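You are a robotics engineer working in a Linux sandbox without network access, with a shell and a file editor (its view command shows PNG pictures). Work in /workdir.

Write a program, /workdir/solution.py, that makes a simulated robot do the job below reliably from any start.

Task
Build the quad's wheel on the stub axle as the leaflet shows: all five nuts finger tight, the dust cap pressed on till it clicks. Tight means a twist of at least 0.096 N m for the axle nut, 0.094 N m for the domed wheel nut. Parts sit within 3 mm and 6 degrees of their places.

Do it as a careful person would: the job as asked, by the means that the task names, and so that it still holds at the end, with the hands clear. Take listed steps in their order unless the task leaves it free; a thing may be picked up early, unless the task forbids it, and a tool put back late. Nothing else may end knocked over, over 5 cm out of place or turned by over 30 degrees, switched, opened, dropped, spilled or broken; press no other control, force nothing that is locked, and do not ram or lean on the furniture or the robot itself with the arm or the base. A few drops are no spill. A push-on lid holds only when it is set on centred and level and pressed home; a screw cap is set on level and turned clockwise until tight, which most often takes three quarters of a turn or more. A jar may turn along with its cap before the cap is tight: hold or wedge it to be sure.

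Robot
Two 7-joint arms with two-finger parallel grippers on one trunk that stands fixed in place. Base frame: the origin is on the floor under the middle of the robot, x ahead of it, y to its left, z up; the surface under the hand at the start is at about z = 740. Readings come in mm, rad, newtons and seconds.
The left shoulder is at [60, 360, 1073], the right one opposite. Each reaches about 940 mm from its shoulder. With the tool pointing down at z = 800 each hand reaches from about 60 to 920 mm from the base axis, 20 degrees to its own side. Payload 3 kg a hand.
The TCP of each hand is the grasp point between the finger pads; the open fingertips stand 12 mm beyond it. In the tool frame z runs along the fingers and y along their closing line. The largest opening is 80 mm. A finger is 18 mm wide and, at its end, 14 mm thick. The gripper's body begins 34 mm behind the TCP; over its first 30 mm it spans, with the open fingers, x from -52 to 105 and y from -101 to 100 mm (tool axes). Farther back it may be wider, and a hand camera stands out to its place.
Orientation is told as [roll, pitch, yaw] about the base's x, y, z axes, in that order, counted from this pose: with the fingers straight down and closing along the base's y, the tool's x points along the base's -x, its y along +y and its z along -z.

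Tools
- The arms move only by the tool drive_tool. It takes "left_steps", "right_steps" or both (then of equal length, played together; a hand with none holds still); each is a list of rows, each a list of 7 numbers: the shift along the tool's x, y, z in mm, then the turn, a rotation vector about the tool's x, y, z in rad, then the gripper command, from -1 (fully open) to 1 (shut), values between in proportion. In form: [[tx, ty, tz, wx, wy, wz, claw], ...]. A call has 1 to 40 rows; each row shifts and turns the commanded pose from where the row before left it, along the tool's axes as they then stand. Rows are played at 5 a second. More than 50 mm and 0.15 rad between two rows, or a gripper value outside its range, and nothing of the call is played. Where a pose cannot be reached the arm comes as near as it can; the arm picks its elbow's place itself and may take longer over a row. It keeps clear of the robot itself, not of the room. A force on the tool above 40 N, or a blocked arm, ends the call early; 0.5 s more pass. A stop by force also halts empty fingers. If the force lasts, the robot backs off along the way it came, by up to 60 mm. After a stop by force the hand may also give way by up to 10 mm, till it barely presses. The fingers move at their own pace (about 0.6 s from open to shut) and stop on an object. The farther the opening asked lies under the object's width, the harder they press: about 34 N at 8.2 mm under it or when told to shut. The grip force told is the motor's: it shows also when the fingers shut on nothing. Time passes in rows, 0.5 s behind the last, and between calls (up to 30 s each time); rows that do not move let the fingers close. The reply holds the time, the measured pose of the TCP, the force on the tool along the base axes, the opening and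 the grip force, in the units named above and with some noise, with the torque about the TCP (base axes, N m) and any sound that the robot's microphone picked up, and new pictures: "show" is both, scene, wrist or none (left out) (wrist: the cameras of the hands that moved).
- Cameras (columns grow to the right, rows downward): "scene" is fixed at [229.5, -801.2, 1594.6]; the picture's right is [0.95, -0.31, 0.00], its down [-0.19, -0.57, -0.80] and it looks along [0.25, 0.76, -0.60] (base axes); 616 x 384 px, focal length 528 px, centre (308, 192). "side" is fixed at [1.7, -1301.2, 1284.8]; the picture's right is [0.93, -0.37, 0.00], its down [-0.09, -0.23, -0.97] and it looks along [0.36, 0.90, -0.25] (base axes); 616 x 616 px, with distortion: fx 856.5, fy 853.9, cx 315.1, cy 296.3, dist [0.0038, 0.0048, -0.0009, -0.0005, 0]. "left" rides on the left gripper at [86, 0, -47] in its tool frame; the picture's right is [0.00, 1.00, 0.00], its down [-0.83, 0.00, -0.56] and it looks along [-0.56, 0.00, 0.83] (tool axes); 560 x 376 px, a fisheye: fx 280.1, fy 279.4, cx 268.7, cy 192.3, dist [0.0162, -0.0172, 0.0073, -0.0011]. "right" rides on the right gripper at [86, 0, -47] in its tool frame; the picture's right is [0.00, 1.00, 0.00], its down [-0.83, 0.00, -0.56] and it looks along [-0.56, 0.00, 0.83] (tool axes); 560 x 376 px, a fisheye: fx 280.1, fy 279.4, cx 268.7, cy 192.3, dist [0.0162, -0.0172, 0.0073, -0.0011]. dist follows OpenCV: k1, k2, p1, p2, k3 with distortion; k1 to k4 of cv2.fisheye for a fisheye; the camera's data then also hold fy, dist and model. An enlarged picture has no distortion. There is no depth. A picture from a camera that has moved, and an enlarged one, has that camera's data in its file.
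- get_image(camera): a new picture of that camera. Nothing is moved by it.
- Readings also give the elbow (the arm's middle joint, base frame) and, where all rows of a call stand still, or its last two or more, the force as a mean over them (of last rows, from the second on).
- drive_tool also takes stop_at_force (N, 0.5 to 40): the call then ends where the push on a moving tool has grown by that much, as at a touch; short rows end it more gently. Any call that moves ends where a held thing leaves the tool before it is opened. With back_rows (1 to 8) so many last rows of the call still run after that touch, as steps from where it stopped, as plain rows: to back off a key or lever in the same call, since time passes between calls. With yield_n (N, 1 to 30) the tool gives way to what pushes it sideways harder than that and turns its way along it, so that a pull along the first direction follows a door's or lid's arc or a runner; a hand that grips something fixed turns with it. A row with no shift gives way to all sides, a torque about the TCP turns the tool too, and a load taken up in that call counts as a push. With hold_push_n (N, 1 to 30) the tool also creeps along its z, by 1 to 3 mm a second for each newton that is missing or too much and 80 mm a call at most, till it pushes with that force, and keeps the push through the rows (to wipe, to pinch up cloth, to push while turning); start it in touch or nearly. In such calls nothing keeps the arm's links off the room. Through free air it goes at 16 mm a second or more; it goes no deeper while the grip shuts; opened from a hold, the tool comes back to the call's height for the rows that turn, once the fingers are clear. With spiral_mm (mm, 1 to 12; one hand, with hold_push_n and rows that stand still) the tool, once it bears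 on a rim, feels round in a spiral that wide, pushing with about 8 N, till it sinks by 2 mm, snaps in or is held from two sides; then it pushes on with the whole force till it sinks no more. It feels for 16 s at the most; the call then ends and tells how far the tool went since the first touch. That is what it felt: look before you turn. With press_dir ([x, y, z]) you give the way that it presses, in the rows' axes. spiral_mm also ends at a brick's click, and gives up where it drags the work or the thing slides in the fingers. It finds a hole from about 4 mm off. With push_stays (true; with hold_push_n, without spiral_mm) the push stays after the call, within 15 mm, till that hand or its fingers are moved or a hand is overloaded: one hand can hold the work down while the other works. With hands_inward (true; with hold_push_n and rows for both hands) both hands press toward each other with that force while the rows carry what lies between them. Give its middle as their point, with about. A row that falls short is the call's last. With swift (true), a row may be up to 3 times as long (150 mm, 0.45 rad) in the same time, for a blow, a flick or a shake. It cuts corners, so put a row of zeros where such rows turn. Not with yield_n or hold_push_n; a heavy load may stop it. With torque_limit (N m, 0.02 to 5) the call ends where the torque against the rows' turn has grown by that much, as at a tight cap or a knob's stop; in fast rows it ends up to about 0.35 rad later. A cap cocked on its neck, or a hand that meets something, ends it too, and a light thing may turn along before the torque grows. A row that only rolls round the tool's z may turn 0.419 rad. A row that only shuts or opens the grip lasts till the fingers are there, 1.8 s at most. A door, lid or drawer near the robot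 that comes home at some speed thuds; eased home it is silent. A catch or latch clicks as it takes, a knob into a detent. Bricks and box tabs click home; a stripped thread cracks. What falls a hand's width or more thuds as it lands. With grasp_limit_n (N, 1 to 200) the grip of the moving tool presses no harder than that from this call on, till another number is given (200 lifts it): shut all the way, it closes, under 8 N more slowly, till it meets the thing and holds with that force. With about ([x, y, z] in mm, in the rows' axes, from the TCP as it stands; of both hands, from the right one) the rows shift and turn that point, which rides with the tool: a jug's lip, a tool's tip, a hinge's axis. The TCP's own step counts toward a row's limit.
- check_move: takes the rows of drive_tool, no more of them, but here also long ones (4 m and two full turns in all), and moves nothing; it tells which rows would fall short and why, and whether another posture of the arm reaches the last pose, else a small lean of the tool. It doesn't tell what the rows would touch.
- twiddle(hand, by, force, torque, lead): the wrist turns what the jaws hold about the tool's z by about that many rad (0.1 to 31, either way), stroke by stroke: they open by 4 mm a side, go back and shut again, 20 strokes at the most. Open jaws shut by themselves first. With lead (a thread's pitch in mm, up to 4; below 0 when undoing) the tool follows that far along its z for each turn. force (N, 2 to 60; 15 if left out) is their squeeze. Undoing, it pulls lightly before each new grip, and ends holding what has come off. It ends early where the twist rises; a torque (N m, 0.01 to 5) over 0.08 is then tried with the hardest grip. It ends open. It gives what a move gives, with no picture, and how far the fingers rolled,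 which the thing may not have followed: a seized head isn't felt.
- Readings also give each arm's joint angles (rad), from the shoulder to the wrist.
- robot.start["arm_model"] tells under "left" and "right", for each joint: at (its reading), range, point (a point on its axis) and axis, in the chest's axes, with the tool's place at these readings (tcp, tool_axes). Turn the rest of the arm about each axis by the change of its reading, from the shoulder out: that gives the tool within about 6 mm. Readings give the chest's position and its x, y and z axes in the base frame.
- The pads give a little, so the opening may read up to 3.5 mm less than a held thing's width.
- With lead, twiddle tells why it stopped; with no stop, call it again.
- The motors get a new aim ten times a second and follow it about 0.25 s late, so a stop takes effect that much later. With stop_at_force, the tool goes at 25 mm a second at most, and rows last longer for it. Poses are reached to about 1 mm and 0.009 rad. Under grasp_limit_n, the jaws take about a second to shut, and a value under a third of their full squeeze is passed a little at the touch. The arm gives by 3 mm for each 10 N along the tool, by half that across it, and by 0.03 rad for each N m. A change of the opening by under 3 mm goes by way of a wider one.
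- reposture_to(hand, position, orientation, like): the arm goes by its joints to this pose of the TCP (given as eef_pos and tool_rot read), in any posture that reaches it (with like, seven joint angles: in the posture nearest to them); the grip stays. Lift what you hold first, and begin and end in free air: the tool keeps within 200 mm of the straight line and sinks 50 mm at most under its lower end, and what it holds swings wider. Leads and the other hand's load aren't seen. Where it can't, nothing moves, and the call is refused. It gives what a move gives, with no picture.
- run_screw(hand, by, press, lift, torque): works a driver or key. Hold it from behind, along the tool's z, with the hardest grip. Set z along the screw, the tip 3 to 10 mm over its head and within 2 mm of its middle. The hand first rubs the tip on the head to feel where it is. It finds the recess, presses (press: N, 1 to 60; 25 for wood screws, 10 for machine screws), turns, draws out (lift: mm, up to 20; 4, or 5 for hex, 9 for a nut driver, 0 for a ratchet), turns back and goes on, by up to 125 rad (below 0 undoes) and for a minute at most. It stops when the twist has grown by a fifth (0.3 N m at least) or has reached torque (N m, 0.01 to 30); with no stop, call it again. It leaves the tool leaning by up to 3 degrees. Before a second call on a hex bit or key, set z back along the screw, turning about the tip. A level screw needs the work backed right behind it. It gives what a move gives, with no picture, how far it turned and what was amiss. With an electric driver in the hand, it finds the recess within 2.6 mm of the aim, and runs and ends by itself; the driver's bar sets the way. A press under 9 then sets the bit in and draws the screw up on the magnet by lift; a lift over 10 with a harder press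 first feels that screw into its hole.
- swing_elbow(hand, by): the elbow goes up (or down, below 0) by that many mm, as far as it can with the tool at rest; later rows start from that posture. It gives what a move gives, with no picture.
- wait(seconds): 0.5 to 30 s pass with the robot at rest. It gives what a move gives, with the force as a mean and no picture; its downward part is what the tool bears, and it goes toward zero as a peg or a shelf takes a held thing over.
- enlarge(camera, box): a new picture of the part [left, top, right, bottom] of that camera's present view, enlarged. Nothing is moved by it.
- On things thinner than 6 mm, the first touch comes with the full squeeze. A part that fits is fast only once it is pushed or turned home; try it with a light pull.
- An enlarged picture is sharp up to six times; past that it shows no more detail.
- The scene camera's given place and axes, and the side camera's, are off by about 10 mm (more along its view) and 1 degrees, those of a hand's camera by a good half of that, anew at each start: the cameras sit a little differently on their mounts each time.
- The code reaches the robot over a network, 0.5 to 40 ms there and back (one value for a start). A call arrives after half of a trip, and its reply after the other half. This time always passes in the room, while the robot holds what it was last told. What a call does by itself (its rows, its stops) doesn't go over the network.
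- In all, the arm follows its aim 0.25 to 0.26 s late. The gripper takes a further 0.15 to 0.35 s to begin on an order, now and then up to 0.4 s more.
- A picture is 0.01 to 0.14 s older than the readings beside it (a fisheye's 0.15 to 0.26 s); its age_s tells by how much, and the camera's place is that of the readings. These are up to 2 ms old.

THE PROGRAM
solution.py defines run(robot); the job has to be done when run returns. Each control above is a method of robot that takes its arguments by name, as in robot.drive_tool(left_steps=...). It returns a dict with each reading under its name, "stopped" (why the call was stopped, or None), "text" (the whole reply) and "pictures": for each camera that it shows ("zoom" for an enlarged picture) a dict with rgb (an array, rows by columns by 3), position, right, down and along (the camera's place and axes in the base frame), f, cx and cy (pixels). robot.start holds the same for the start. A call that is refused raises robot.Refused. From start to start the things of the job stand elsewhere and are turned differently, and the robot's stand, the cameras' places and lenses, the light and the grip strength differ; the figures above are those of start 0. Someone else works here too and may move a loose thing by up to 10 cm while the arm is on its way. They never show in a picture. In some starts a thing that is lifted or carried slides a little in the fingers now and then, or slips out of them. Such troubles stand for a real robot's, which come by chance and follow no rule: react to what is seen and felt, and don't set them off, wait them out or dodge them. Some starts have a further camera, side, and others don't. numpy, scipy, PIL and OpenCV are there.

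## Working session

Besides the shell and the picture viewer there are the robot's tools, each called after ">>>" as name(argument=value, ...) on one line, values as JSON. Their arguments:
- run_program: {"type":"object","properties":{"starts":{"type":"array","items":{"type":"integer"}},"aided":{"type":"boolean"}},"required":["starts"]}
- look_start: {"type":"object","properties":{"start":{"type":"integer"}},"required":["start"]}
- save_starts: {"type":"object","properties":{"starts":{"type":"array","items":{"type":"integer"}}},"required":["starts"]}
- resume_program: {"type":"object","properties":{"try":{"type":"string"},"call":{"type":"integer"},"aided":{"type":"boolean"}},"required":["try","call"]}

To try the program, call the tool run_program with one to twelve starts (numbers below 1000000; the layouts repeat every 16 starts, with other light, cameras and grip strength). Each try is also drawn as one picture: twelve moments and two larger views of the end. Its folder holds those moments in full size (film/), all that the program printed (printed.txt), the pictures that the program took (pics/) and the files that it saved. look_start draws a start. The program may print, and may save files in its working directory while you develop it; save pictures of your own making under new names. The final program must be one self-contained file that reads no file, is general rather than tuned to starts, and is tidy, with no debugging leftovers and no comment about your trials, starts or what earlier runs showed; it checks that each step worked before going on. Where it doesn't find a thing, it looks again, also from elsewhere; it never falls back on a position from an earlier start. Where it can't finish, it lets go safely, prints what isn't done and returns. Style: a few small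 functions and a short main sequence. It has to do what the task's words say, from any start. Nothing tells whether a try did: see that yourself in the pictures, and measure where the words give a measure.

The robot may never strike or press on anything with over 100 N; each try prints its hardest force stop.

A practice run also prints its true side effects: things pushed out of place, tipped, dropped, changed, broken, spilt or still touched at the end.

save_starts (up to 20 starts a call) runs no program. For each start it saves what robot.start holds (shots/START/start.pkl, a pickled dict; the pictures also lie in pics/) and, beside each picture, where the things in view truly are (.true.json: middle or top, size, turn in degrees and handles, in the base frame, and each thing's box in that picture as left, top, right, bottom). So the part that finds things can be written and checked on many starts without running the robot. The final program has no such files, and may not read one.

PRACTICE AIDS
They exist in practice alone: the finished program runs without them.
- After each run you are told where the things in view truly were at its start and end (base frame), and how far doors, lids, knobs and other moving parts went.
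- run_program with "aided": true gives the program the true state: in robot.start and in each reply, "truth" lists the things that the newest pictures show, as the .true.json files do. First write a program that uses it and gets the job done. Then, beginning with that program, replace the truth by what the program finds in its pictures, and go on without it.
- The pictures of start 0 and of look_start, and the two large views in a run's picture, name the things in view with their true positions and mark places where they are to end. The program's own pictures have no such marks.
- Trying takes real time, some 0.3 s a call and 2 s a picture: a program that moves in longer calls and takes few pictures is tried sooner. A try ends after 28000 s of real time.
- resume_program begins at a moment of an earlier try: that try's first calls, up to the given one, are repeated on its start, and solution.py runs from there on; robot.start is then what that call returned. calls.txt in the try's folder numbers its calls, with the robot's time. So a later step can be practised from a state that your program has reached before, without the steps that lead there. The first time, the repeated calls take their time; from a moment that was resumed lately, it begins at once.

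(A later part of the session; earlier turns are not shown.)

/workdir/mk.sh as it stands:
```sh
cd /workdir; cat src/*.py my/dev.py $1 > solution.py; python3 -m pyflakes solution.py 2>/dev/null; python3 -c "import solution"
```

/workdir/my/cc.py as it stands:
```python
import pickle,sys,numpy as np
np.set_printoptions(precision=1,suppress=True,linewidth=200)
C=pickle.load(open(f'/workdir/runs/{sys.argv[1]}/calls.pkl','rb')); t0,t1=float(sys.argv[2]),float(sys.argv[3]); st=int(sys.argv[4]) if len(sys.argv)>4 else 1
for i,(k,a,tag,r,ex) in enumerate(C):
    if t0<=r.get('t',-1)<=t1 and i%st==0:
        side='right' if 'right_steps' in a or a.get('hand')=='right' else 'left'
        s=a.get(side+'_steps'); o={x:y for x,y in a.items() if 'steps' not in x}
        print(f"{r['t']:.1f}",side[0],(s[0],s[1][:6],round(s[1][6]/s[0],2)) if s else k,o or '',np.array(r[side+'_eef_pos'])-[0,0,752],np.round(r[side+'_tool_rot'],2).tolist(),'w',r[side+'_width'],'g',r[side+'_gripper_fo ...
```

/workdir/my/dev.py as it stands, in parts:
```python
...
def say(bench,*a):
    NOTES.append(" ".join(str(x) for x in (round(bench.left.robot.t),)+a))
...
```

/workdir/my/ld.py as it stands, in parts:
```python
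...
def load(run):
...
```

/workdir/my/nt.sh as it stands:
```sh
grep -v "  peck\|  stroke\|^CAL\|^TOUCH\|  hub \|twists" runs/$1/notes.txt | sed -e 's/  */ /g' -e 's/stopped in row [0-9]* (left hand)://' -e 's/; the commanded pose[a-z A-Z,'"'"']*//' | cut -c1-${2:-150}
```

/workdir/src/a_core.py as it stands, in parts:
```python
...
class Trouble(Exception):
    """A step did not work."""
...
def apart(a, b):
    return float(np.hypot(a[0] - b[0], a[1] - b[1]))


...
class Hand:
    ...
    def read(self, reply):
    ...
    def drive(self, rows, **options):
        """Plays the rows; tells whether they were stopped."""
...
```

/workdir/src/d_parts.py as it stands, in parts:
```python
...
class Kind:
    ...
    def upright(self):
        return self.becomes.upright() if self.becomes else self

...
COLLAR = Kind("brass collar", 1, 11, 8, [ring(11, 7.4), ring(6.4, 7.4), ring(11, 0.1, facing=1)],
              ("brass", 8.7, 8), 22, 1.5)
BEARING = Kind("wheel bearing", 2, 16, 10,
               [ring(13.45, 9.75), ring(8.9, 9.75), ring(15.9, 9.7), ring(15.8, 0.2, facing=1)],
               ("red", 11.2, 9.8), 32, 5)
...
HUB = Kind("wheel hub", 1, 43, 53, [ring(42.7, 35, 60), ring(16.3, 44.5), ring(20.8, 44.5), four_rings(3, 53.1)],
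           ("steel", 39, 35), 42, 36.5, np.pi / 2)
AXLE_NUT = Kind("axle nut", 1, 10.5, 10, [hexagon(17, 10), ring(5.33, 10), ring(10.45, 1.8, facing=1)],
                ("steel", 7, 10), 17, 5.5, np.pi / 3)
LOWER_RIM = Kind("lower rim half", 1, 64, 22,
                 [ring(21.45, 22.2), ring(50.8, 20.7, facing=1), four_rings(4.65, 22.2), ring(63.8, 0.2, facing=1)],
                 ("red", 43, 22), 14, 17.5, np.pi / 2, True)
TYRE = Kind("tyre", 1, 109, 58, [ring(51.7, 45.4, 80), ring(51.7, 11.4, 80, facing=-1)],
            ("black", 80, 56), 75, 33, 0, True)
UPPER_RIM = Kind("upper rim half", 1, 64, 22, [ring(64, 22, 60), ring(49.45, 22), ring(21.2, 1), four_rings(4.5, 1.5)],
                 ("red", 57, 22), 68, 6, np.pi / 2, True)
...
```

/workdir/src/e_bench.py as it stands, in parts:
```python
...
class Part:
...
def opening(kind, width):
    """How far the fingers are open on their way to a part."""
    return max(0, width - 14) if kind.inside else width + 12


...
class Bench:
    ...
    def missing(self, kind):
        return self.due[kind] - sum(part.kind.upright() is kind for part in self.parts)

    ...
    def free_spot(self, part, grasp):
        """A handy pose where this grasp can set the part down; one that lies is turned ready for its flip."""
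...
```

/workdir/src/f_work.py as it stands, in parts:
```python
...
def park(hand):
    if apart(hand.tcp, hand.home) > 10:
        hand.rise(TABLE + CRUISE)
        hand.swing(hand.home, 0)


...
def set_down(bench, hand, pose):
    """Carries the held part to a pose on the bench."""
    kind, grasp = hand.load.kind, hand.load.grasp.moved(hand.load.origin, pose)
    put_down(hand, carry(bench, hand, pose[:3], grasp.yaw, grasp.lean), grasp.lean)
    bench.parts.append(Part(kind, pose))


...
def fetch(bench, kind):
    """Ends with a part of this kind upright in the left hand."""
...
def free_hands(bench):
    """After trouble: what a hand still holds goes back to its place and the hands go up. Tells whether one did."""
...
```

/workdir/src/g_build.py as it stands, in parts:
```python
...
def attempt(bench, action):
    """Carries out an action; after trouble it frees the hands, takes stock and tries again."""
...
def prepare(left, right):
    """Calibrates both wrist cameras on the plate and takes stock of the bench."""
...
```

```bash
cd /workdir/my; python3 cc.py 025_start1 452 459 | cut -c1-170; echo; python3 cc.py 025_start3 462 473 | cut -c1-170; echo; python3 cc.py 028_start29 453 460 | cut -c1-170; echo; python3 cc.py 028_start29 828 836 | cut -c1-170; echo;  python3 cc.py 024_start1 143 149 | cut -c1-170; cd ..; sh my/nt.sh 028_start29 200 | grep -A4 slipped;  sh my/nt.sh 025_start3 200 | grep -A3 slipped; sh my/nt.sh 025_start1 200 | grep -A3 slipped
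```

```text
452.5 l (2, [-0.24, -0.5, 0.33, 0.0, 0.0, 0.0], -0.35)  [611.4 -84.4  36.9] [0.0, 0.01, -1.54] w 53.4 g 0.1 F [-0.3, -0.1, 0.7] T 0.01 
453.5 l (2, [-0.5, -0.44, 0.26, -0.0, -0.01, 0.0], -0.35)  [611.  -85.5  35.7] [0.0, -0.0, -1.54] w 53.4 g 0.0 F [0.1, 0.9, 0.4] T 0.0 
454.4 l (2, [0.2, -0.16, -0.52, 0.0, 0.0, 0.0], -0.35)  [610.8 -85.5  36.7] [0.0, 0.0, -1.54] w 53.4 g 0.1 F [0.6, 0.5, -0.1] T -0.01 
455.7 l (2, [0.0, 0.0, 0.0, 0.0, 0.0, 0.0], 1.0)  [610.8 -85.4  36.6] [0.0, 0.0, -1.55] w 40.6 g 30.0 F [-0.4, -0.3, 0.1] T -0.04 
456.6 l (2, [0.0, 0.0, -10.0, 0.0, 0.0, 0.0], 1.0)  [610.  -84.4  46.9] [0.0, -0.0, -1.55] w 40.6 g 30.0 F [0.4, 0.1, -1.7] T -0.03 
458.5 l (4, [-0.19, 0.0, -95.0, 0.0, -0.0, 0.0], 1.0)  [611.1 -84.3 141. ] [0.0, -0.0, -1.55] w 0.1 g 22.7 F [0.1, 0.0, -0.3] T 0.0 stopped in row 4 (left hand): the held

462.4 r (2, [-0.24, -0.02, 0.52, 0.0, 0.0, -0.0], 0.38)  [577.1 150.3  15.9] [0.0, 0.0, 0.85] w 25.4 g 0.0 F [-0.1, 0.0, 0.1] T -0.02 
463.3 r (2, [-0.33, -0.12, -0.07, 0.0, 0.0, 0.01], 0.38)  [577.  150.3  15.9] [0.0, 0.0, 0.84] w 25.4 g 0.1 F [0.5, -0.4, -0.2] T 0.04 
464.3 r (2, [-0.37, -0.16, -0.07, 0.0, 0.0, -0.0], 0.38)  [578.3 151.   16. ] [0.0, 0.0, 0.84] w 25.4 g 0.1 F [0.0, -0.1, -0.4] T 0.0 
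465.2 r (2, [0.53, 0.16, 0.0, 0.0, 0.0, -0.0], 0.38)  [577.5 151.4  15.9] [0.0, 0.0, 0.85] w 25.4 g 0.0 F [0.5, 0.2, -0.1] T 0.02 
466.1 r (2, [0.38, -0.39, -0.07, 0.0, 0.0, 0.01], 0.38)  [577.1 150.1  15.6] [0.0, 0.0, 0.84] w 25.4 g 0.0 F [0.0, 0.0, -0.5] T 0.02 
467.1 r (2, [-0.43, -0.03, -0.26, 0.0, 0.0, -0.0], 0.38)  [577.6 151.2  16.6] [0.0, 0.0, 0.84] w 25.4 g 0.1 F [0.2, -0.4, -0.1] T -0.02 
468.0 r (2, [0.32, -0.26, 0.39, 0.0, 0.0, -0.0], 0.38)  [576.8 150.   16.3] [0.0, 0.0, 0.85] w 25.4 g 0.1 F [0.0, 0.4, -0.5] T 0.01 
469.3 r (2, [0.0, 0.0, 0.0, 0.0, 0.0, 0.0], 1.0)  [576.9 150.   16.4] [0.0, 0.0, 0.85] w 12.5 g 24.9 F [0.7, -0.3, -0.4] T 0.0 
470.2 r (2, [0.0, 0.0, -10.0, 0.0, 0.0, -0.0], 1.0)  [577.1 150.9  26.3] [0.0, 0.0, 0.85] w 12.5 g 25.3 F [-0.1, 0.2, 0.2] T 0.01 
471.6 r (4, [0.0, 0.0, -95.0, 0.0, 0.0, 0.0], 1.0)  [578.1 149.3 120.8] [0.0, 0.0, 0.85] w 0.1 g 17.6 F [0.5, 0.3, 0.2] T -0.01 
472.3 l (1, [0.0, 0.0, 0.0, -0.0, 0.0, -0.0], -0.11)  [360.1 420.1 338. ] [0.0, -0.0, 0.0] w 43.9 g 0.0 F [0.4, 0.3, 0.4] T 0.02 stopped in row 1 (right hand): the held t
473.0 l (1, [-0.1, 0.3, 0.0, 0.0, -0.0, -0.0], -0.11)  [360.1 420.1 338. ] [0.0, -0.0, 0.0] w 43.9 g 0.1 F [0.5, -0.4, 0.6] T 0.01 

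453.0 l (4, [0.15, 0.35, 13.4, 0.0, 0.0, -0.0], 0.28) {'stop_at_force': 5} [623.1 323.3  21.1] [0.0, 0.0, -2.02] w 28.5 g 0.0 F [-0.1, 0.2, -0.1] T 0.02 
454.3 l (4, [-0.39, 0.73, 14.6, 0.0, 0.0, -0.0], 0.28) {'stop_at_force': 5} [625.2 322.2   4.2] [0.0, 0.0, -2.02] w 28.5 g 0.1 F [-0.3, 0.0, -0.2] T 0.04 
455.2 l (2, [-0.46, -0.6, -0.85, 0.0, 0.0, -0.0], 0.28)  [624.1 322.2   5.1] [0.0, 0.0, -2.01] w 28.5 g 0.0 F [-0.2, -0.5, 0.5] T 0.02 
456.5 l (2, [0.0, 0.0, 0.0, 0.0, 0.0, 0.0], 1.0)  [624.1 322.2   5. ] [0.0, 0.0, -2.01] w 16.3 g 23.8 F [0.4, -0.3, -0.1] T -0.03 
457.4 l (2, [0.0, 0.0, -10.0, 0.0, 0.0, -0.0], 1.0)  [623.2 322.4  14.5] [0.0, 0.0, -2.01] w 16.3 g 23.7 F [0.2, 0.0, -0.7] T 0.02 
458.8 l (4, [0.0, 0.0, -95.5, 0.0, 0.0, -0.0], 1.0)  [621.8 320.6 111.4] [0.0, 0.0, -2.01] w 0.1 g 19.0 F [0.7, 0.1, -0.9] T 0.0 
459.4 l (4, [0.0, 0.0, -51.6, 0.0, 0.0, -0.0], 1.0)  [621.6 320.6 111.8] [0.0, 0.0, -2.01] w 0.1 g 19.4 F [-0.7, -0.2, 0.6] T 0.01 stopped in row 1 (left hand): the held 

828.5 r (4, [0.11, -0.42, 14.3, -0.0, 0.0, 0.0], 0.38) {'stop_at_force': 5} [547.3 137.9  17.2] [-0.0, -0.0, 0.76] w 25.5 g 0.1 F [-0.2, -0.6, 0.3] T -0.01 
829.5 r (2, [-0.56, 1.25, 0.78, -0.0, 0.0, 0.0], 0.38)  [547.3 139.9  16.5] [0.0, 0.0, 0.75] w 25.5 g 0.1 F [0.2, -0.6, 0.6] T 0.02 
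830.4 r (2, [0.33, 0.3, 0.33, 0.0, 0.0, -0.0], 0.38)  [546.6 139.8  16.4] [0.0, 0.0, 0.76] w 25.5 g 0.0 F [0.3, -0.3, -0.5] T -0.01 
831.7 r (2, [0.0, 0.0, 0.0, 0.0, 0.0, 0.0], 1.0)  [546.6 139.9  16.1] [0.0, 0.0, 0.76] w 12.3 g 24.1 F [-0.8, -0.5, 0.1] T -0.02 
832.6 r (2, [0.0, 0.04, -10.0, 0.0, -0.0, 0.0], 1.0)  [546.1 140.5  25.6] [0.0, 0.0, 0.76] w 12.3 g 24.2 F [-0.2, -0.1, -1.1] T 0.01 
833.9 r (4, [-0.0, 0.38, -95.5, 0.0, -0.0, -0.0], 1.0)  [546.9 143.4 122.7] [0.0, 0.0, 0.76] w 12.3 g 23.4 F [-0.7, -0.3, 0.0] T -0.02 
835.0 r (3, [-37.27, 74.16, 1.8, 0.0, 0.0, -0.1], 1.0)  [520.  218.6 119. ] [-0.0, 0.0, 0.86] w 0.1 g 17.5 F [0.1, 0.8, -0.8] T -0.04 heard: thud
835.9 r (3, [0.18, -0.22, -44.0, 0.0, 0.0, 0.0], 1.0)  [519.7 219.  127.4] [-0.0, 0.0, 0.86] w 0.1 g 17.7 F [1.2, -0.4, 1.2] T -0.02 stopped in row 2 (right hand): the he

143.9 l (4, [-0.38, -0.38, -95.0, -0.0, 0.0, 0.0], 1.0)  [384.5 249.5 108.2] [-0.0, -0.0, -0.61] w 20.1 g 29.7 F [0.4, 0.9, 0.4] T -0.03 
144.6 l (1, [0.0, 0.0, 0.0, -0.0, 0.0, 0.0], 1.0)  [384.8 249.4 108. ] [-0.0, -0.0, -0.61] w 19.9 g 29.8 F [-0.6, -0.3, 0.3] T 0.0 
146.4 l (6, [-130.78, 79.32, 1.8, -0.0, 0.0, -0.09], 1.0)  [540.  245.5 105.9] [0.0, 0.0, -0.52] w 19.9 g 0.0 F [-0.3, 0.6, 0.4] T 0.04 
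147.5 l (3, [1.81, -1.35, -0.4, 0.0, -0.0, -0.0], 1.0)  [536.  245.4 105.8] [0.0, -0.0, -0.52] w 0.1 g 22.5 F [-0.2, 0.2, 0.0] T 0.0 stopped in row 3 (left hand): the hel
148.9 l (4, [-0.17, 0.11, -57.2, -0.0, -0.0, -0.0], 1.0)  [536.  246.9 162.4] [0.0, -0.0, -0.52] w 0.1 g 22.5 F [-0.2, -0.2, -0.6] T 0.01 
459 TROUBLE the axle nut slipped out of the fingers [621.8 320.6 863.4]
496 survey: missing [] []
532 hover axle nut left [581.71 354.77 740. ] [-0.63 0.25 -0.01] 0.90 lean 0.00
557 held axle nut [-0.15 0. 0. ] 0.05 0.96 w 16.6 [687.52 194.01 102. ] [([688.0, 194.0], 102.0, 0)]
562 sunk [-0.31 0.2 0.1 ] [0.1 0.8 0.4]
--
835 TROUBLE the domed nut slipped out of the fingers heard: thud [ 360.2 420.1 1090. ]
875 survey: missing [] []
875 ferry domed nut [525.59 201.76] to [520.27 159.04] gap 20.8
902 hover domed nut right [525.53 203.02 740. ] [-0.05 1.26 -0.11] 0.92 lean 0.01
935 hover tyre left [699.74 464.69 740. ] [ 0.44 -0.4 0. ] 0.84 lean 0.00
472 TROUBLE the domed nut slipped out of the fingers [ 360.2 420.4 1090. ]
512 survey: missing ['domed nut']
553 hover wheel hub right [ 800.62 -132.49] [-2.68 0.84] 0.7 gap 14.4 lean 0.0 [('heel hub', [803.0, -133.0], 0.0, 176.0, 0)]
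553 TROUBLE the wheel hub is no longer where it was seen [ 359.9 419.9 1089.7]
458 TROUBLE the wheel hub slipped out of the fingers  the held thing left the tool[611.1 -84.3 893. ]
494 survey: missing []
528 hover wheel hub left [609.15 -85.25] [-0.15 0.27] 0.81 gap 15.3 lean 0.0 []
542 held wheel hub [ 0.27 0.07 -0. ] 0.01 0.81 w 40.5 [538.77 245.63 104.2 ] []
```

```bash
cd /workdir; cat > my/t16.py <<'EOF'

def _truth(bench,key,at):
    T=bench.left.robot.get_image(camera="scene").get("truth") or []
    say(bench,"TRUTH",[(t["name"][-9:],t["centre"],t["tilt"]) for t in T if key in t["name"] and apart(t["centre"],at)<200 or t["tilt"] not in (0,180) and "leaflet" not in t["name"]])
def _run(robot):
    global TRIES
    TRIES=3
    bench=prepare(Hand(robot,"left"),Hand(robot,"right")); hand=bench.left
    rng=np.random.default_rng(int(bench.axle[0]*100))
    for kind,key in ((HUB,"hub"),(AXLE_NUT,"axle nut"),(LOWER_RIM,"rim"),(BEARING,"wheel bearing"),(UPPER_RIM,"rim"),(COLLAR,"collar"),(TYRE,"tyre"),(HUB,"hub"),(AXLE_NUT,"axle nut")):
        if not bench.due[kind]: continue
        say(bench,"=====",kind.name)
        try:
            attempt(bench,lambda again: fetch(bench,kind))
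            way=(bench.axle-hand.tcp)*[1,1,0]; far=np.linalg.norm(way); k=int(rng.uniform(0,max(1,(far-kind.radius-80)/30+0.5)))
            row=[*hand.R.T@way/far*30,0,0,0]; claw=float(1-max(0,opening(kind,hand.load.width+1))/40)
            rows=[[*map(float,row),hand.claw if i<k else claw] for i in range(k+3)]
            hand.claw=claw; hand.read(robot.drive_tool(left_steps=rows)); hand.load.place=hand.tcp; hand.load=None
            hand.drive([[0]*6]*6); say(bench,"dropped",k,hand.tcp,"axle",bench.axle); _truth(bench,key,hand.tcp)
            near=hand.tcp; first=[True]
            def action(again):
                if first.pop() if first else False: raise Trouble("dropped")
                if bench.missing(kind): raise Trouble("MISSING")
                fetch(bench,kind)
                try: spot=bench.free_spot(Part(kind,hand.load.origin),hand.load.grasp)
                except Trouble: spot=hand.load.origin
                set_down(bench,hand,spot)
            attempt(bench,action); say(bench,"RECOVERED",kind.name)
        except Trouble as e:
            say(bench,"LOST",kind.name,e); free_hands(bench); bench.due[kind]-=max(1,bench.missing(kind)); bench.parts=[p for p in bench.parts if bench.due[p.kind.upright()]]
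    park(bench.left)
EOF
sh mk.sh my/t16.py
```

```text
(no output)
```

>>> run_program(starts=[0,2,5,10], aided=true)

```text
start 0: the program ran to its end; ended at 2015 s after 1252 calls; force stops 0; side effects: none; picture: runs/035_start0/film.png
truly, at the start (base frame, mm): brass collar middle [431.0, 367.0, 744.0], turned 159.0 degrees; distance tube middle [490.0, 541.0, 750.0], turned -158.0 degrees; wheel bearing middle [492.0, 210.0, 745.0], turned -63.0 degrees; wheel bearing middle [528.0, 333.0, 745.0], turned 34.0 degrees; wheel hub middle [741.0, -82.0, 766.0], turned 13.0 degrees; red rim half middle [722.0, 75.0, 751.0], turned -69.0 degrees; red rim half middle [534.0, 95.0, 751.0], turned 162.0 degrees; knobbly tyre middle [678.0, 509.0, 769.0], turned -23.0 degrees; axle nut middle [734.0, 197.0, 745.0], turned -86.0 degrees; domed wheel nut middle [454.0, -18.0, 754.0], turned -3.0 degrees; domed wheel nut middle [519.0, -107.0, 754.0], turned 13.0 degrees; domed wheel nut middle [449.0, -57.0, 754.0], turned -112.0 degrees; domed wheel nut middle [612.0, -50.0, 754.0], turned 119.0 degrees; black dust cap middle [758.0, 278.0, 753.0], turned -7.0 degrees; copper-wound armature middle [698.0, -187.0, 809.0], turned -90.0 degrees; brass brush holder middle [521.0, -162.0, 747.0], turned 5.0 degrees
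truly, at the end (base frame, mm): brass collar middle [480.0, 301.0, 744.0], turned 133.0 degrees; distance tube middle [490.0, 541.0, 750.0], turned -158.0 degrees; wheel bearing middle [497.0, 236.0, 745.0], turned -63.0 degrees; wheel bearing middle [748.0, 352.0, 745.0], turned 37.0 degrees; wheel hub middle [560.0, 299.0, 772.0], turned -57.0 degrees; red rim half middle [750.0, 110.0, 751.0], turned -68.0 degrees; red rim half middle [542.0, 83.0, 751.0], turned 156.0 degrees; knobbly tyre middle [672.0, 449.0, 769.0], turned -25.0 degrees; axle nut middle [660.0, 29.0, 745.0], turned -109.0 degrees; domed wheel nut middle [454.0, -18.0, 754.0], turned -3.0 degrees; domed wheel nut middle [519.0, -107.0, 754.0], turned 13.0 degrees; domed wheel nut middle [449.0, -57.0, 754.0], turned -112.0 degrees; domed wheel nut middle [612.0, -50.0, 754.0], turned 119.0 degrees; black dust cap middle [758.0, 278.0, 753.0], turned -7.0 degrees; motor bearing middle [458.0, -397.0, 745.0], turned -90.0 degrees; motor bearing middle [458.0, -332.0, 745.0], turned -90.0 degrees
Trying again: dropped.
Trying again: dropped.
Trying again: dropped.
Trying again: dropped.
Trying again: dropped.
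Trying again: dropped.
Trying again: MISSING.
Trying again: dropped.
Trying again: dropped.
Trying again: the wheel hub could not be laid flat.
Trying again: dropped.
t 2015.2

start 2: the program ran to its end; ended at 1499 s after 954 calls; force stops 0; side effects: none; picture: runs/035_start2/film.png
truly, at the start (base frame, mm): brass collar middle [766.0, 240.0, 744.0], turned -161.0 degrees; distance tube middle [461.0, 354.0, 750.0], turned 11.0 degrees; wheel bearing middle [508.0, 245.0, 745.0], turned 177.0 degrees; wheel bearing middle [472.0, 191.0, 745.0], turned 24.0 degrees; wheel hub middle [517.0, -77.0, 766.0], turned -96.0 degrees; red rim half middle [732.0, 60.0, 751.0], turned -86.0 degrees; red rim half middle [573.0, 62.0, 751.0], turned -87.0 degrees; knobbly tyre middle [671.0, 468.0, 769.0], turned 97.0 degrees; axle nut middle [543.0, 176.0, 745.0], turned -15.0 degrees; domed wheel nut middle [553.0, 214.0, 754.0], turned 86.0 degrees; domed wheel nut middle [442.0, 104.0, 754.0], turned -175.0 degrees; domed wheel nut middle [751.0, 177.0, 754.0], turned 9.0 degrees; domed wheel nut middle [660.0, -61.0, 754.0], turned 43.0 degrees; black dust cap middle [760.0, -98.0, 753.0], turned 128.0 degrees; brass brush holder middle [461.0, -162.0, 747.0], turned -10.0 degrees; brass brush holder middle [521.0, -162.0, 747.0], turned 5.0 degrees
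truly, at the end (base frame, mm): brass collar middle [668.0, 2.0, 744.0], turned 180.0 degrees; distance tube middle [461.0, 354.0, 750.0], turned 11.0 degrees; wheel bearing middle [552.0, 245.0, 745.0], turned 177.0 degrees; wheel bearing middle [469.0, 235.0, 745.0], turned 30.0 degrees; wheel hub middle [497.0, -62.0, 766.0], turned -99.0 degrees; red rim half middle [758.0, 83.0, 751.0], turned -83.0 degrees; red rim half middle [560.0, 74.0, 751.0], turned -109.0 degrees; knobbly tyre middle [640.0, 462.0, 769.0], turned 108.0 degrees; axle nut middle [470.0, 424.0, 745.0], turned 49.0 degrees; domed wheel nut middle [554.0, 215.0, 754.0], turned 85.0 degrees; domed wheel nut middle [442.0, 104.0, 754.0], turned -175.0 degrees; domed wheel nut middle [751.0, 177.0, 754.0], turned 9.0 degrees; domed wheel nut middle [660.0, -61.0, 754.0], turned 43.0 degrees; black dust cap middle [760.0, -98.0, 753.0], turned 128.0 degrees; motor bearing middle [458.0, -397.0, 745.0], turned -90.0 degrees; motor bearing middle [458.0, -332.0, 745.0], turned -90.0 degrees
Trying again: dropped.
Trying again: the wheel hub is no longer where it was seen.
Trying again: dropped.
Trying again: dropped.
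Trying again: dropped.
Trying again: dropped.
Trying again: dropped.
Trying again: dropped.
Trying again: dropped.
Trying again: dropped.
t 1498.5

start 5: the program ran to its end; ended at 1376 s after 889 calls; force stops 0; side effects: none; picture: runs/035_start5/film.png
truly, at the start (base frame, mm): brass collar middle [521.0, 23.0, 744.0], turned -127.0 degrees; distance tube middle [526.0, 242.0, 750.0], turned 5.0 degrees; wheel bearing middle [515.0, 439.0, 745.0], turned -103.0 degrees; wheel bearing middle [607.0, -12.0, 745.0], turned -89.0 degrees; wheel hub middle [696.0, -90.0, 766.0], turned -85.0 degrees; red rim half middle [793.0, 65.0, 751.0], turned -90.0 degrees; red rim half middle [627.0, 97.0, 751.0], turned 167.0 degrees; knobbly tyre middle [725.0, 507.0, 769.0], turned 56.0 degrees; axle nut middle [589.0, 208.0, 745.0], turned -46.0 degrees; domed wheel nut middle [785.0, 157.0, 754.0], turned 81.0 degrees; domed wheel nut middle [842.0, -46.0, 754.0], turned -7.0 degrees; domed wheel nut middle [552.0, -94.0, 754.0], turned 44.0 degrees; domed wheel nut middle [657.0, -164.0, 754.0], turned 47.0 degrees; black dust cap middle [549.0, 318.0, 753.0], turned -60.0 degrees; copper-wound armature middle [748.0, -187.0, 809.0], turned -90.0 degrees; brass brush holder middle [571.0, -216.0, 747.0], turned -20.0 degrees
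truly, at the end (base frame, mm): brass collar middle [521.0, -8.0, 744.0], turned -146.0 degrees; distance tube middle [526.0, 242.0, 750.0], turned 5.0 degrees; wheel bearing middle [605.0, 337.0, 745.0], turned -102.0 degrees; wheel bearing middle [520.0, 164.0, 745.0], turned -78.0 degrees; wheel hub middle [656.0, -70.0, 766.0], turned -101.0 degrees; red rim half middle [764.0, 46.0, 751.0], turned -119.0 degrees; red rim half middle [611.0, 73.0, 751.0], turned 163.0 degrees; knobbly tyre middle [763.0, 426.0, 769.0], turned 57.0 degrees; axle nut middle [547.0, 424.0, 745.0], turned -14.0 degrees; domed wheel nut middle [787.0, 162.0, 754.0], turned 84.0 degrees; domed wheel nut middle [842.0, -46.0, 754.0], turned -7.0 degrees; domed wheel nut middle [552.0, -94.0, 754.0], turned 44.0 degrees; domed wheel nut middle [657.0, -164.0, 754.0], turned 47.0 degrees; black dust cap middle [549.0, 318.0, 753.0], turned -60.0 degrees; motor bearing middle [508.0, -397.0, 745.0], turned -90.0 degrees; motor bearing middle [508.0, -332.0, 745.0], turned -90.0 degrees
Trying again: dropped.
Trying again: dropped.
Trying again: dropped.
Trying again: dropped.
Trying again: dropped.
Trying again: dropped.
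Trying again: dropped.
Trying again: dropped.
Trying again: dropped.
t 1376.3

start 10: the program ran to its end; ended at 1176 s after 745 calls; force stops 0; side effects: none; picture: runs/035_start10/film.png
truly, at the start (base frame, mm): brass collar middle [531.0, 285.0, 744.0], turned -31.0 degrees; distance tube middle [586.0, -50.0, 750.0], turned -177.0 degrees; wheel bearing middle [685.0, 378.0, 745.0], turned 13.0 degrees; wheel bearing middle [496.0, -34.0, 745.0], turned 1.0 degrees; wheel hub middle [673.0, -10.0, 766.0], turned -92.0 degrees; red rim half middle [743.0, 115.0, 751.0], turned -90.0 degrees; red rim half middle [546.0, 191.0, 751.0], turned 89.0 degrees; knobbly tyre middle [554.0, 573.0, 769.0], turned 22.0 degrees; axle nut middle [745.0, 302.0, 745.0], turned -100.0 degrees; domed wheel nut middle [652.0, 104.0, 754.0], turned 139.0 degrees; domed wheel nut middle [564.0, 40.0, 754.0], turned 101.0 degrees; domed wheel nut middle [455.0, 122.0, 754.0], turned 76.0 degrees; domed wheel nut middle [614.0, 95.0, 754.0], turned 132.0 degrees; black dust cap middle [491.0, 380.0, 753.0], turned 112.0 degrees; copper-wound armature middle [698.0, -137.0, 809.0], turned -90.0 degrees; brass brush holder middle [521.0, -112.0, 747.0], turned 5.0 degrees
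truly, at the end (base frame, mm): brass collar middle [497.0, 259.0, 744.0], turned 135.0 degrees; distance tube middle [586.0, -50.0, 750.0], turned -177.0 degrees; wheel bearing middle [687.0, 421.0, 745.0], turned 18.0 degrees; wheel bearing middle [620.0, 258.0, 755.0], turned 1.0 degrees; wheel hub middle [645.0, 65.0, 771.0], turned -100.0 degrees; red rim half middle [740.0, 124.0, 751.0], turned -56.0 degrees; red rim half middle [488.0, -2.0, 751.0], turned 76.0 degrees; knobbly tyre middle [749.0, 547.0, 769.0], turned 21.0 degrees; axle nut middle [739.0, 290.0, 749.0], turned 64.0 degrees; domed wheel nut middle [632.0, 153.0, 746.0], turned -42.0 degrees; domed wheel nut middle [564.0, 40.0, 754.0], turned 101.0 degrees; domed wheel nut middle [455.0, 122.0, 754.0], turned 76.0 degrees; domed wheel nut middle [605.0, 98.0, 754.0], turned 131.0 degrees; black dust cap middle [491.0, 380.0, 753.0], turned 112.0 degrees; motor bearing middle [458.0, -347.0, 745.0], turned -90.0 degrees; black spacer middle [458.0, -472.0, 744.0], turned -90.0 degrees
Trying again: dropped.
Trying again: the wheel hub is no longer where it was seen.
Trying again: dropped.
Trying again: the axle nut is no longer where it was seen.
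Trying again: dropped.
Trying again: dropped.
Trying again: dropped.
Trying again: dropped.
Trying again: dropped.
t 1176.2
```

```bash
cd /workdir; for s in 0 2 5 10; do echo "## $s"; sh my/nt.sh 035_start$s 215 | grep -v "hover\|TROUBLE dropped\|missing \[\] \[\]\| dropped \|====="; done
```

```text
## 0
109 ferry wheel hub [741.13 -81.72] to [533. -33.96] gap 12.2
193 TRUTH [('wheel hub', [577.0, 82.0, 789.0], 0)]
226 leaning wheel hub [596.1 133.8 891.7] [577.08 81.69 761.41 1.24 0.01 0.01] 0.95 [('heel hub', [577.0, 82.0], 22.0, 26.0, 0)]
226 survey: missing [] [('wheel hub', 'other', array([577.08, 81.69, 761.41, 1.24]))]
226 ferry wheel hub [577.08 81.69] to [497. 443.04] gap 76.0
378 RECOVERED wheel hub
402 TRUTH [('axle nut', [712.0, 204.0, 745.0], 0)]
496 RECOVERED axle nut
526 TRUTH [(' rim half', [710.0, 101.0, 751.0], 180), (' rim half', [534.0, 95.0, 751.0], 0)]
623 RECOVERED lower rim half
648 TRUTH [('l bearing', [536.0, 222.0, 745.0], 0), ('l bearing', [528.0, 333.0, 745.0], 0)]
740 RECOVERED wheel bearing
765 TRUTH [(' rim half', [750.0, 110.0, 751.0], 180), (' rim half', [559.0, 129.0, 751.0], 0)]
858 RECOVERED upper rim half
886 TRUTH [('ss collar', [521.0, 313.0, 750.0], 41)]
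923 survey: missing ['brass collar'] []
923 TROUBLE MISSING [ 637.8 244.8 1020. ]
982 ferry wheel bearing [527.33 333.26] to [749. 353.04] gap 9.7
1076 RECOVERED brass collar
1102 TRUTH [('bbly tyre', [671.0, 449.0, 769.0], 0)]
1192 RECOVERED tyre
1216 TRUTH [('wheel hub', [562.0, 307.0, 772.0], 52)]
1249 leaning wheel hub [623.2 267.2 893.5] [580.32 296.1 755.49 1.15 -0.44 -0.8 ] 0.9 [('heel hub', [562.0, 307.0], -30.0, 34.0, 52)]
1249 survey: missing [] [('wheel hub', 'other', array([580.32, 296.1 , 755.49, 1.15]))]
1329 leaning wheel hub [623.2 267.2 893.5] [584.89 301.18 755.14 1.08 -0.72 -0.62] 0.87 [('heel hub', [571.0, 318.0], -28.0, 25.0, 52)]
1329 survey: missing [] [('wheel hub', 'other', array([584.89, 301.18, 755.14, 1.08]))]
1412 leaning wheel hub [623.2 267.2 893.5] [585.89 303.48 755.12 0.92 -0.74 -0.55] 0.83 [('heel hub', [574.0, 321.0], -29.0, 18.0, 52)]
1412 survey: missing [] [('wheel hub', 'other', array([585.89, 303.48, 755.12, 0.92]))]
1494 leaning wheel hub [623.2 267.2 893.5] [588.4 304.44 755.2 0.8 -0.76 -0.51] 0.88 [('heel hub', [576.0, 322.0], -29.0, 12.0, 52)]
1494 survey: missing [] [('wheel hub', 'other', array([588.4 , 304.44, 755.2 , 0.8 ]))]
1540 TROUBLE the wheel hub could not be laid flat [600.9 287.2 811.7]
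1576 leaning wheel hub [623.2 267.2 893.5] [588.26 306.5 754.24 0.63 -0.78 -0.48] 0.79 [('heel hub', [578.0, 324.0], -29.0, 10.0, 52)]
1576 survey: missing [] [('wheel hub', 'other', array([588.26, 306.5 , 754.24, 0.63]))]
1655 leaning wheel hub [623.2 267.2 893.5] [588.8 306.69 755.63 0.8 -0.8 -0.46] 0.82 [('heel hub', [579.0, 325.0], -29.0, 8.0, 52)]
1655 survey: missing [] [('wheel hub', 'other', array([588.8 , 306.69, 755.63, 0.8 ]))]
1736 leaning wheel hub [623.2 267.2 893.5] [588.77 306.88 755.28 0.68 -0.79 -0.47] 0.84 [('heel hub', [578.0, 325.0], -30.0, 6.0, 52)]
1736 survey: missing [] [('wheel hub', 'other', array([588.77, 306.88, 755.28, 0.68]))]
1821 leaning wheel hub [623.2 267.2 893.5] [589.5 308.55 755.38 0.66 -0.81 -0.43] 0.82 [('heel hub', [580.0, 327.0], -30.0, 5.0, 52)]
1821 survey: missing [] [('wheel hub', 'other', array([589.5 , 308.55, 755.38, 0.66]))]
1869 TROUBLE the wheel hub could not be laid flat [600.8 287.9 811.9]
1869 LOST wheel hub the wheel hub could not be laid flat
1890 TRUTH [('wheel hub', [560.0, 299.0, 772.0], 52), ('axle nut', [707.0, 223.0, 745.0], 0)]
1924 ferry axle nut [706.94 222.53] to [794. 218.04] gap 1.6
2011 RECOVERED axle nut
## 2
157 TRUTH [('wheel hub', [577.0, 89.0, 769.0], 0)]
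190 survey: missing ['upper rim half'] []
190 ferry wheel hub [576.89 87.91] to [487.86 442.74] gap 10.5
230 TROUBLE the wheel hub is no longer where it was seen [573.9 109.8 949.9]
262 leaning wheel hub [600.3 148. 893.1] [576.88 88.34 743.36 0.76 -0.01 -0.01] 0.96 [('heel hub', [577.0, 89.0], 2.0, -92.0, 0), ('rim half', [573.0, 62.0], 0.0, -87.0, 0)]
262 ferry wheel hub [576.88 88.34] to [496.86 -61.26] gap 17.3
418 RECOVERED wheel hub
440 TRUTH [('axle nut', [546.0, 198.0, 745.0], 0)]
531 RECOVERED axle nut
561 TRUTH [(' rim half', [717.0, 86.0, 751.0], 180), (' rim half', [573.0, 63.0, 751.0], 0)]
654 RECOVERED lower rim half
674 TRUTH [('l bearing', [552.0, 245.0, 745.0], 0), ('l bearing', [472.0, 191.0, 745.0], 0)]
762 RECOVERED wheel bearing
792 TRUTH [(' rim half', [758.0, 83.0, 751.0], 180), (' rim half', [596.0, 123.0, 751.0], 0)]
890 RECOVERED upper rim half
911 TRUTH [('ss collar', [722.0, 239.0, 744.0], 0)]
1008 RECOVERED brass collar
1038 TRUTH [('bbly tyre', [664.0, 367.0, 774.0], 4)]
1072 leaning tyre [653.2 348.3 892.1] [663.83 364.4 745.67 0. -0.04 -0.01] 0.77 [('bly tyre', [664.0, 367.0], -3.0, 98.0, 4)]
1072 survey: missing [] [('tyre', 'other', array([663.83, 364.4 , 745.67, 0. ]))]
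1072 ferry tyre [663.83 364.4 ] to [667.86 433.74] gap 18.0
1226 RECOVERED tyre
1251 TRUTH [('wheel hub', [580.0, -60.0, 766.0], 0)]
1348 RECOVERED wheel hub
1371 TRUTH [('axle nut', [481.0, 260.0, 745.0], 0)]
1405 ferry axle nut [480.67 259.59] to [514.86 307.74] gap 5.1
1495 RECOVERED axle nut
## 5
166 TRUTH [('wheel hub', [694.0, -23.0, 766.0], 0)]
258 RECOVERED wheel hub
279 TRUTH [('axle nut', [620.0, 221.0, 745.0], 0)]
316 ferry axle nut [619.42 220.75] to [628.08 361.94] gap 1.6
399 RECOVERED axle nut
425 TRUTH [(' rim half', [768.0, 92.0, 751.0], 180), (' rim half', [627.0, 97.0, 751.0], 0)]
518 RECOVERED lower rim half
547 TRUTH [('l bearing', [605.0, 337.0, 745.0], 0)]
642 RECOVERED wheel bearing
668 TRUTH [(' rim half', [764.0, 46.0, 751.0], 180), (' rim half', [636.0, 122.0, 751.0], 0)]
764 RECOVERED upper rim half
792 TRUTH [('ss collar', [623.0, 160.0, 744.0], 0)]
882 RECOVERED brass collar
918 TRUTH [('bbly tyre', [713.0, 414.0, 769.0], 0)]
951 leaning tyre [705.5 358.8 892.2] [713.2 414.18 740.3 0. 0.03 -0.01] 0.76 [('bly tyre', [713.0, 414.0], 0.0, 56.0, 0)]
951 ferry tyre [713.2 414.18] to [727.08 451.94] gap 53.4
1109 RECOVERED tyre
1132 TRUTH [('wheel hub', [700.0, 117.0, 766.0], 0)]
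1223 RECOVERED wheel hub
1245 TRUTH [('axle nut', [628.0, 346.0, 745.0], 0)]
1279 ferry axle nut [627.33 345.54] to [583.08 406.94] gap 4.0
1373 RECOVERED axle nut
## 10
164 TRUTH [('wheel hub', [668.0, 84.0, 768.0], 5), ('wheel nut', [632.0, 153.0, 746.0], 90)]
198 survey: missing [] [('domed nut', 'lying', array([631.83, 152.86, 739.9 , 3.54]))]
238 TROUBLE the wheel hub is no longer where it was seen [667.2 84.5 949.1]
269 survey: missing [] [('domed nut', 'lying', array([631.69, 153.3 , 739.9 , 3.54]))]
308 TROUBLE the wheel hub is no longer where it was seen [666.9 83.5 949. ]
308 LOST wheel hub the wheel hub is no longer where it was seen
328 TRUTH [('wheel hub', [668.0, 84.0, 768.0], 5), ('axle nut', [739.0, 290.0, 749.0], 98), ('wheel nut', [632.0, 153.0, 746.0], 90)]
361 survey: missing [] [('domed nut', 'lying', array([631.4 , 153.24, 739.9 , 3.54]))]
401 TROUBLE the axle nut is no longer where it was seen [739.6 288.7 934.9]
434 survey: missing ['axle nut'] [('domed nut', 'lying', array([631.37, 153.25, 739.9 , 3.55]))]
434 TROUBLE MISSING [ 637.9 294.3 1019.6]
434 LOST axle nut MISSING
486 TRUTH [('wheel hub', [645.0, 65.0, 771.0], 53), (' rim half', [735.0, 169.0, 751.0], 180), (' rim half', [546.0, 191.0, 751.0], 0), ('axle nut', [739.0, 290.0, 749.0], 98), ('wheel nut', [632.0, 153.0, 746.0], 9
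521 survey: missing [] [('domed nut', 'lying', array([631.35, 153.31, 739.9 , 3.54]))]
586 RECOVERED lower rim half
609 TRUTH [('l bearing', [685.0, 378.0, 745.0], 0), ('l bearing', [620.0, 258.0, 755.0], 0), ('wheel hub', [645.0, 65.0, 771.0], 53), ('axle nut', [739.0, 290.0, 749.0], 98), ('wheel nut', [632.0, 153.0, 746.0], 90)
646 survey: missing [] [('wheel bearing', 'other', array([620.55, 257.55, 749.9 , 0. ])), ('domed nut', 'lying', array([632.27, 152.6 , 739.9 , 3.54]))]
702 RECOVERED wheel bearing
730 TRUTH [('wheel hub', [645.0, 65.0, 771.0], 53), (' rim half', [740.0, 124.0, 751.0], 180), (' rim half', [554.0, 209.0, 757.0], 6), ('axle nut', [739.0, 290.0, 749.0], 98), ('wheel nut', [632.0, 153.0, 746.0], 9
763 leaning upper rim half [605.7 258.1 863.3] [554.55 209.54 744.69 0.84 0.07 -0.08] 0.98 [('rim half', [554.0, 209.0], -4.0, 94.0, 6)]
763 survey: missing [] [('wheel bearing', 'other', array([620.49, 257.45, 749.9 , 0. ])), ('domed nut', 'lying', array([631.94, 152.62, 739.9 , 3.54]))]
763 ferry upper rim half [554.55 209.54] to [533.04 142.1 ] gap 37.9
868 survey: missing [] [('wheel bearing', 'other', array([619.72, 258.41, 749.9 , 0. ])), ('domed nut', 'lying', array([631.38, 153.25, 739.9 , 3.54]))]
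929 RECOVERED upper rim half
952 TRUTH [('ss collar', [481.0, 297.0, 744.0], 180), ('wheel hub', [645.0, 65.0, 771.0], 53), ('axle nut', [739.0, 290.0, 749.0], 98), ('wheel nut', [632.0, 153.0, 746.0], 90)]
986 survey: missing [] [('wheel bearing', 'other', array([620.45, 257.76, 749.9 , 0. ])), ('domed nut', 'lying', array([631.96, 152.7 , 739.9 , 3.55]))]
1042 RECOVERED brass collar
1072 TRUTH [('wheel hub', [645.0, 65.0, 771.0], 53), ('bbly tyre', [573.0, 513.0, 769.0], 0), ('axle nut', [739.0, 290.0, 749.0], 98), ('wheel nut', [632.0, 153.0, 746.0], 90)]
1105 survey: missing [] [('wheel bearing', 'other', array([620.69, 257.5 , 749.9 , 0. ])), ('domed nut', 'lying', array([632.02, 152.62, 739.9 , 3.54]))]
1172 RECOVERED tyre
```

```bash
cd /workdir/my; python3 cc.py 035_start0 1280 1300 | cut -c1-230; python3 cc.py 035_start0 1365 1380 | cut -c1-230; python3 - <<'EOF'
import pickle,cv2,numpy as np
L=pickle.load(open('/workdir/runs/035_start0/log.pkl','rb'))
ims=[]
for e in L:
    if 1216<e['t']<1335 and e['tag']=='tile' and np.hypot(e['place'][0]-565,e['place'][1]-305)<130:
        ims.append(cv2.resize(cv2.imdecode(e['pic']['jpg'],1)[...,::-1],(600,600)))
print(len(ims)); cv2.imwrite('/workdir/my/o.png',np.hstack(ims[:3]))
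EOF
```

```text
1280.9 l (2, [0.0, 0.0, 0.0, 0.0, 0.0, 0.0], 1.0)  [638.  245.4 267.4] [-0.0, -0.0, -0.19] w 0.0 g 26.5 F [-0.5, -0.4, 0.2] T 0.01 
1282.3 l reposture_to {'hand': 'left', 'position': [637.9972559512287, 245.04094589663512, 914.8000000000001], 'orientation': [0.0, 0.0, -0.6204491201356306], 'like': [0.4824826910271942, 0.3252074073327079, -0.28635220489889956, 
1283.6 l (4, [128.6, 8.0, -0.4, 0.0, 0.0, -0.12], 1.0)  [533.7 320.7 162.7] [0.0, -0.0, -0.51] w 0.0 g 26.2 F [0.9, -0.5, 0.7] T 0.0 
1285.3 l (6, [0.02, 0.94, 61.79, 0.0, 0.0, -0.0], 1.0)  [533.3 321.1  99.1] [-0.0, 0.0, -0.5] w 0.0 g 27.0 F [-0.1, 0.1, -0.1] T -0.01 
1286.4 l (3, [-0.31, 0.45, 10.19, -0.0, -0.0, -0.0], 1.0) {'stop_at_force': 6} [534.2 322.4  89.9] [0.0, -0.01, -0.5] w 0.0 g 26.1 F [-0.1, -0.3, 0.0] T 0.01 
1287.7 l (4, [-0.15, -0.35, 14.99, -0.0, 0.01, -0.0], 1.0) {'stop_at_force': 6} [535.2 322.3  75.3] [-0.0, 0.01, -0.5] w 0.0 g 26.9 F [-1.0, 0.3, 0.7] T -0.01 
1289.0 l (4, [0.2, -0.53, 14.39, -0.0, -0.01, 0.0], 1.0) {'stop_at_force': 6} [535.3 322.1  61.4] [0.0, -0.0, -0.5] w 0.0 g 26.6 F [0.3, 0.6, 0.2] T 0.02 
1294.7 l (26, [-74.3, -1.41, 0.64, 0.0, 0.0, -0.0], 1.0) {'stop_at_force': 12} [598.7 283.6  61.6] [-0.0, -0.0, -0.5] w 0.0 g 26.8 F [-0.8, 0.4, -0.1] T 0.01 
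1296.0 l (4, [-0.2, -0.2, -101.2, 0.0, -0.0, -0.0], 1.0)  [599.3 283.7 164.3] [0.0, 0.0, -0.5] w 0.0 g 26.6 F [0.2, -0.3, 0.7] T 0.02 
1297.7 l (2, [0.0, 0.0, 0.0, 0.0, 0.0, 0.0], -1.0)  [599.3 283.9 164.4] [0.0, 0.0, -0.5] w 80.0 g 0.0 F [-0.1, 0.1, -0.3] T -0.01 
1299.0 l reposture_to {'hand': 'left', 'position': [637.9972559512287, 245.04094589663512, 1019.8000000000001], 'orientation': [0.0, 0.0, -0.19613048612829467], 'like': [0.19613048612829465, 0.1734797937271907, 0.0, 1.982957120735
1365.8 l (6, [-0.21, -0.1, 64.37, 0.0, 0.0, -0.0], 1.0)  [549.7 339.7  98.7] [0.0, 0.0, -0.85] w 0.1 g 26.5 F [0.0, 0.3, -0.2] T 0.04 
1367.0 l (3, [0.61, 0.7, 11.07, 0.0, 0.0, -0.0], 1.0) {'stop_at_force': 6} [549.4 340.6  87.7] [0.0, -0.0, -0.85] w 0.1 g 26.0 F [0.0, 0.2, 0.5] T 0.03 
1368.3 l (4, [0.19, 0.52, 14.07, 0.0, 0.0, 0.0], 1.0) {'stop_at_force': 6} [549.9 341.6  73.1] [0.0, 0.0, -0.85] w 0.1 g 26.5 F [0.2, 0.0, -1.0] T 0.02 
1369.7 l (4, [-0.04, 0.0, 13.47, 0.0, -0.0, 0.0], 1.0) {'stop_at_force': 6} [550.9 341.5  59.9] [-0.01, 0.0, -0.86] w 0.1 g 26.7 F [-0.1, -0.2, 0.2] T -0.05 
1375.4 l (26, [-74.35, -0.58, 0.28, -0.01, -0.0, 0.0], 1.0) {'stop_at_force': 12} [600.6 284.   59.2] [0.0, 0.0, -0.86] w 0.1 g 26.9 F [-1.1, 0.0, 0.3] T 0.02 
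1376.7 l (4, [0.52, 0.0, -103.6, -0.0, 0.0, 0.0], 1.0)  [599.6 285.8 163.3] [0.0, 0.0, -0.86] w 0.1 g 26.3 F [0.0, -0.2, -0.3] T 0.03 
1378.4 l (2, [0.0, 0.0, 0.0, 0.0, 0.0, 0.0], -1.0)  [599.6 285.8 163.4] [0.0, 0.0, -0.86] w 79.9 g 0.1 F [0.8, -0.4, 0.0] T -0.01 
2
```

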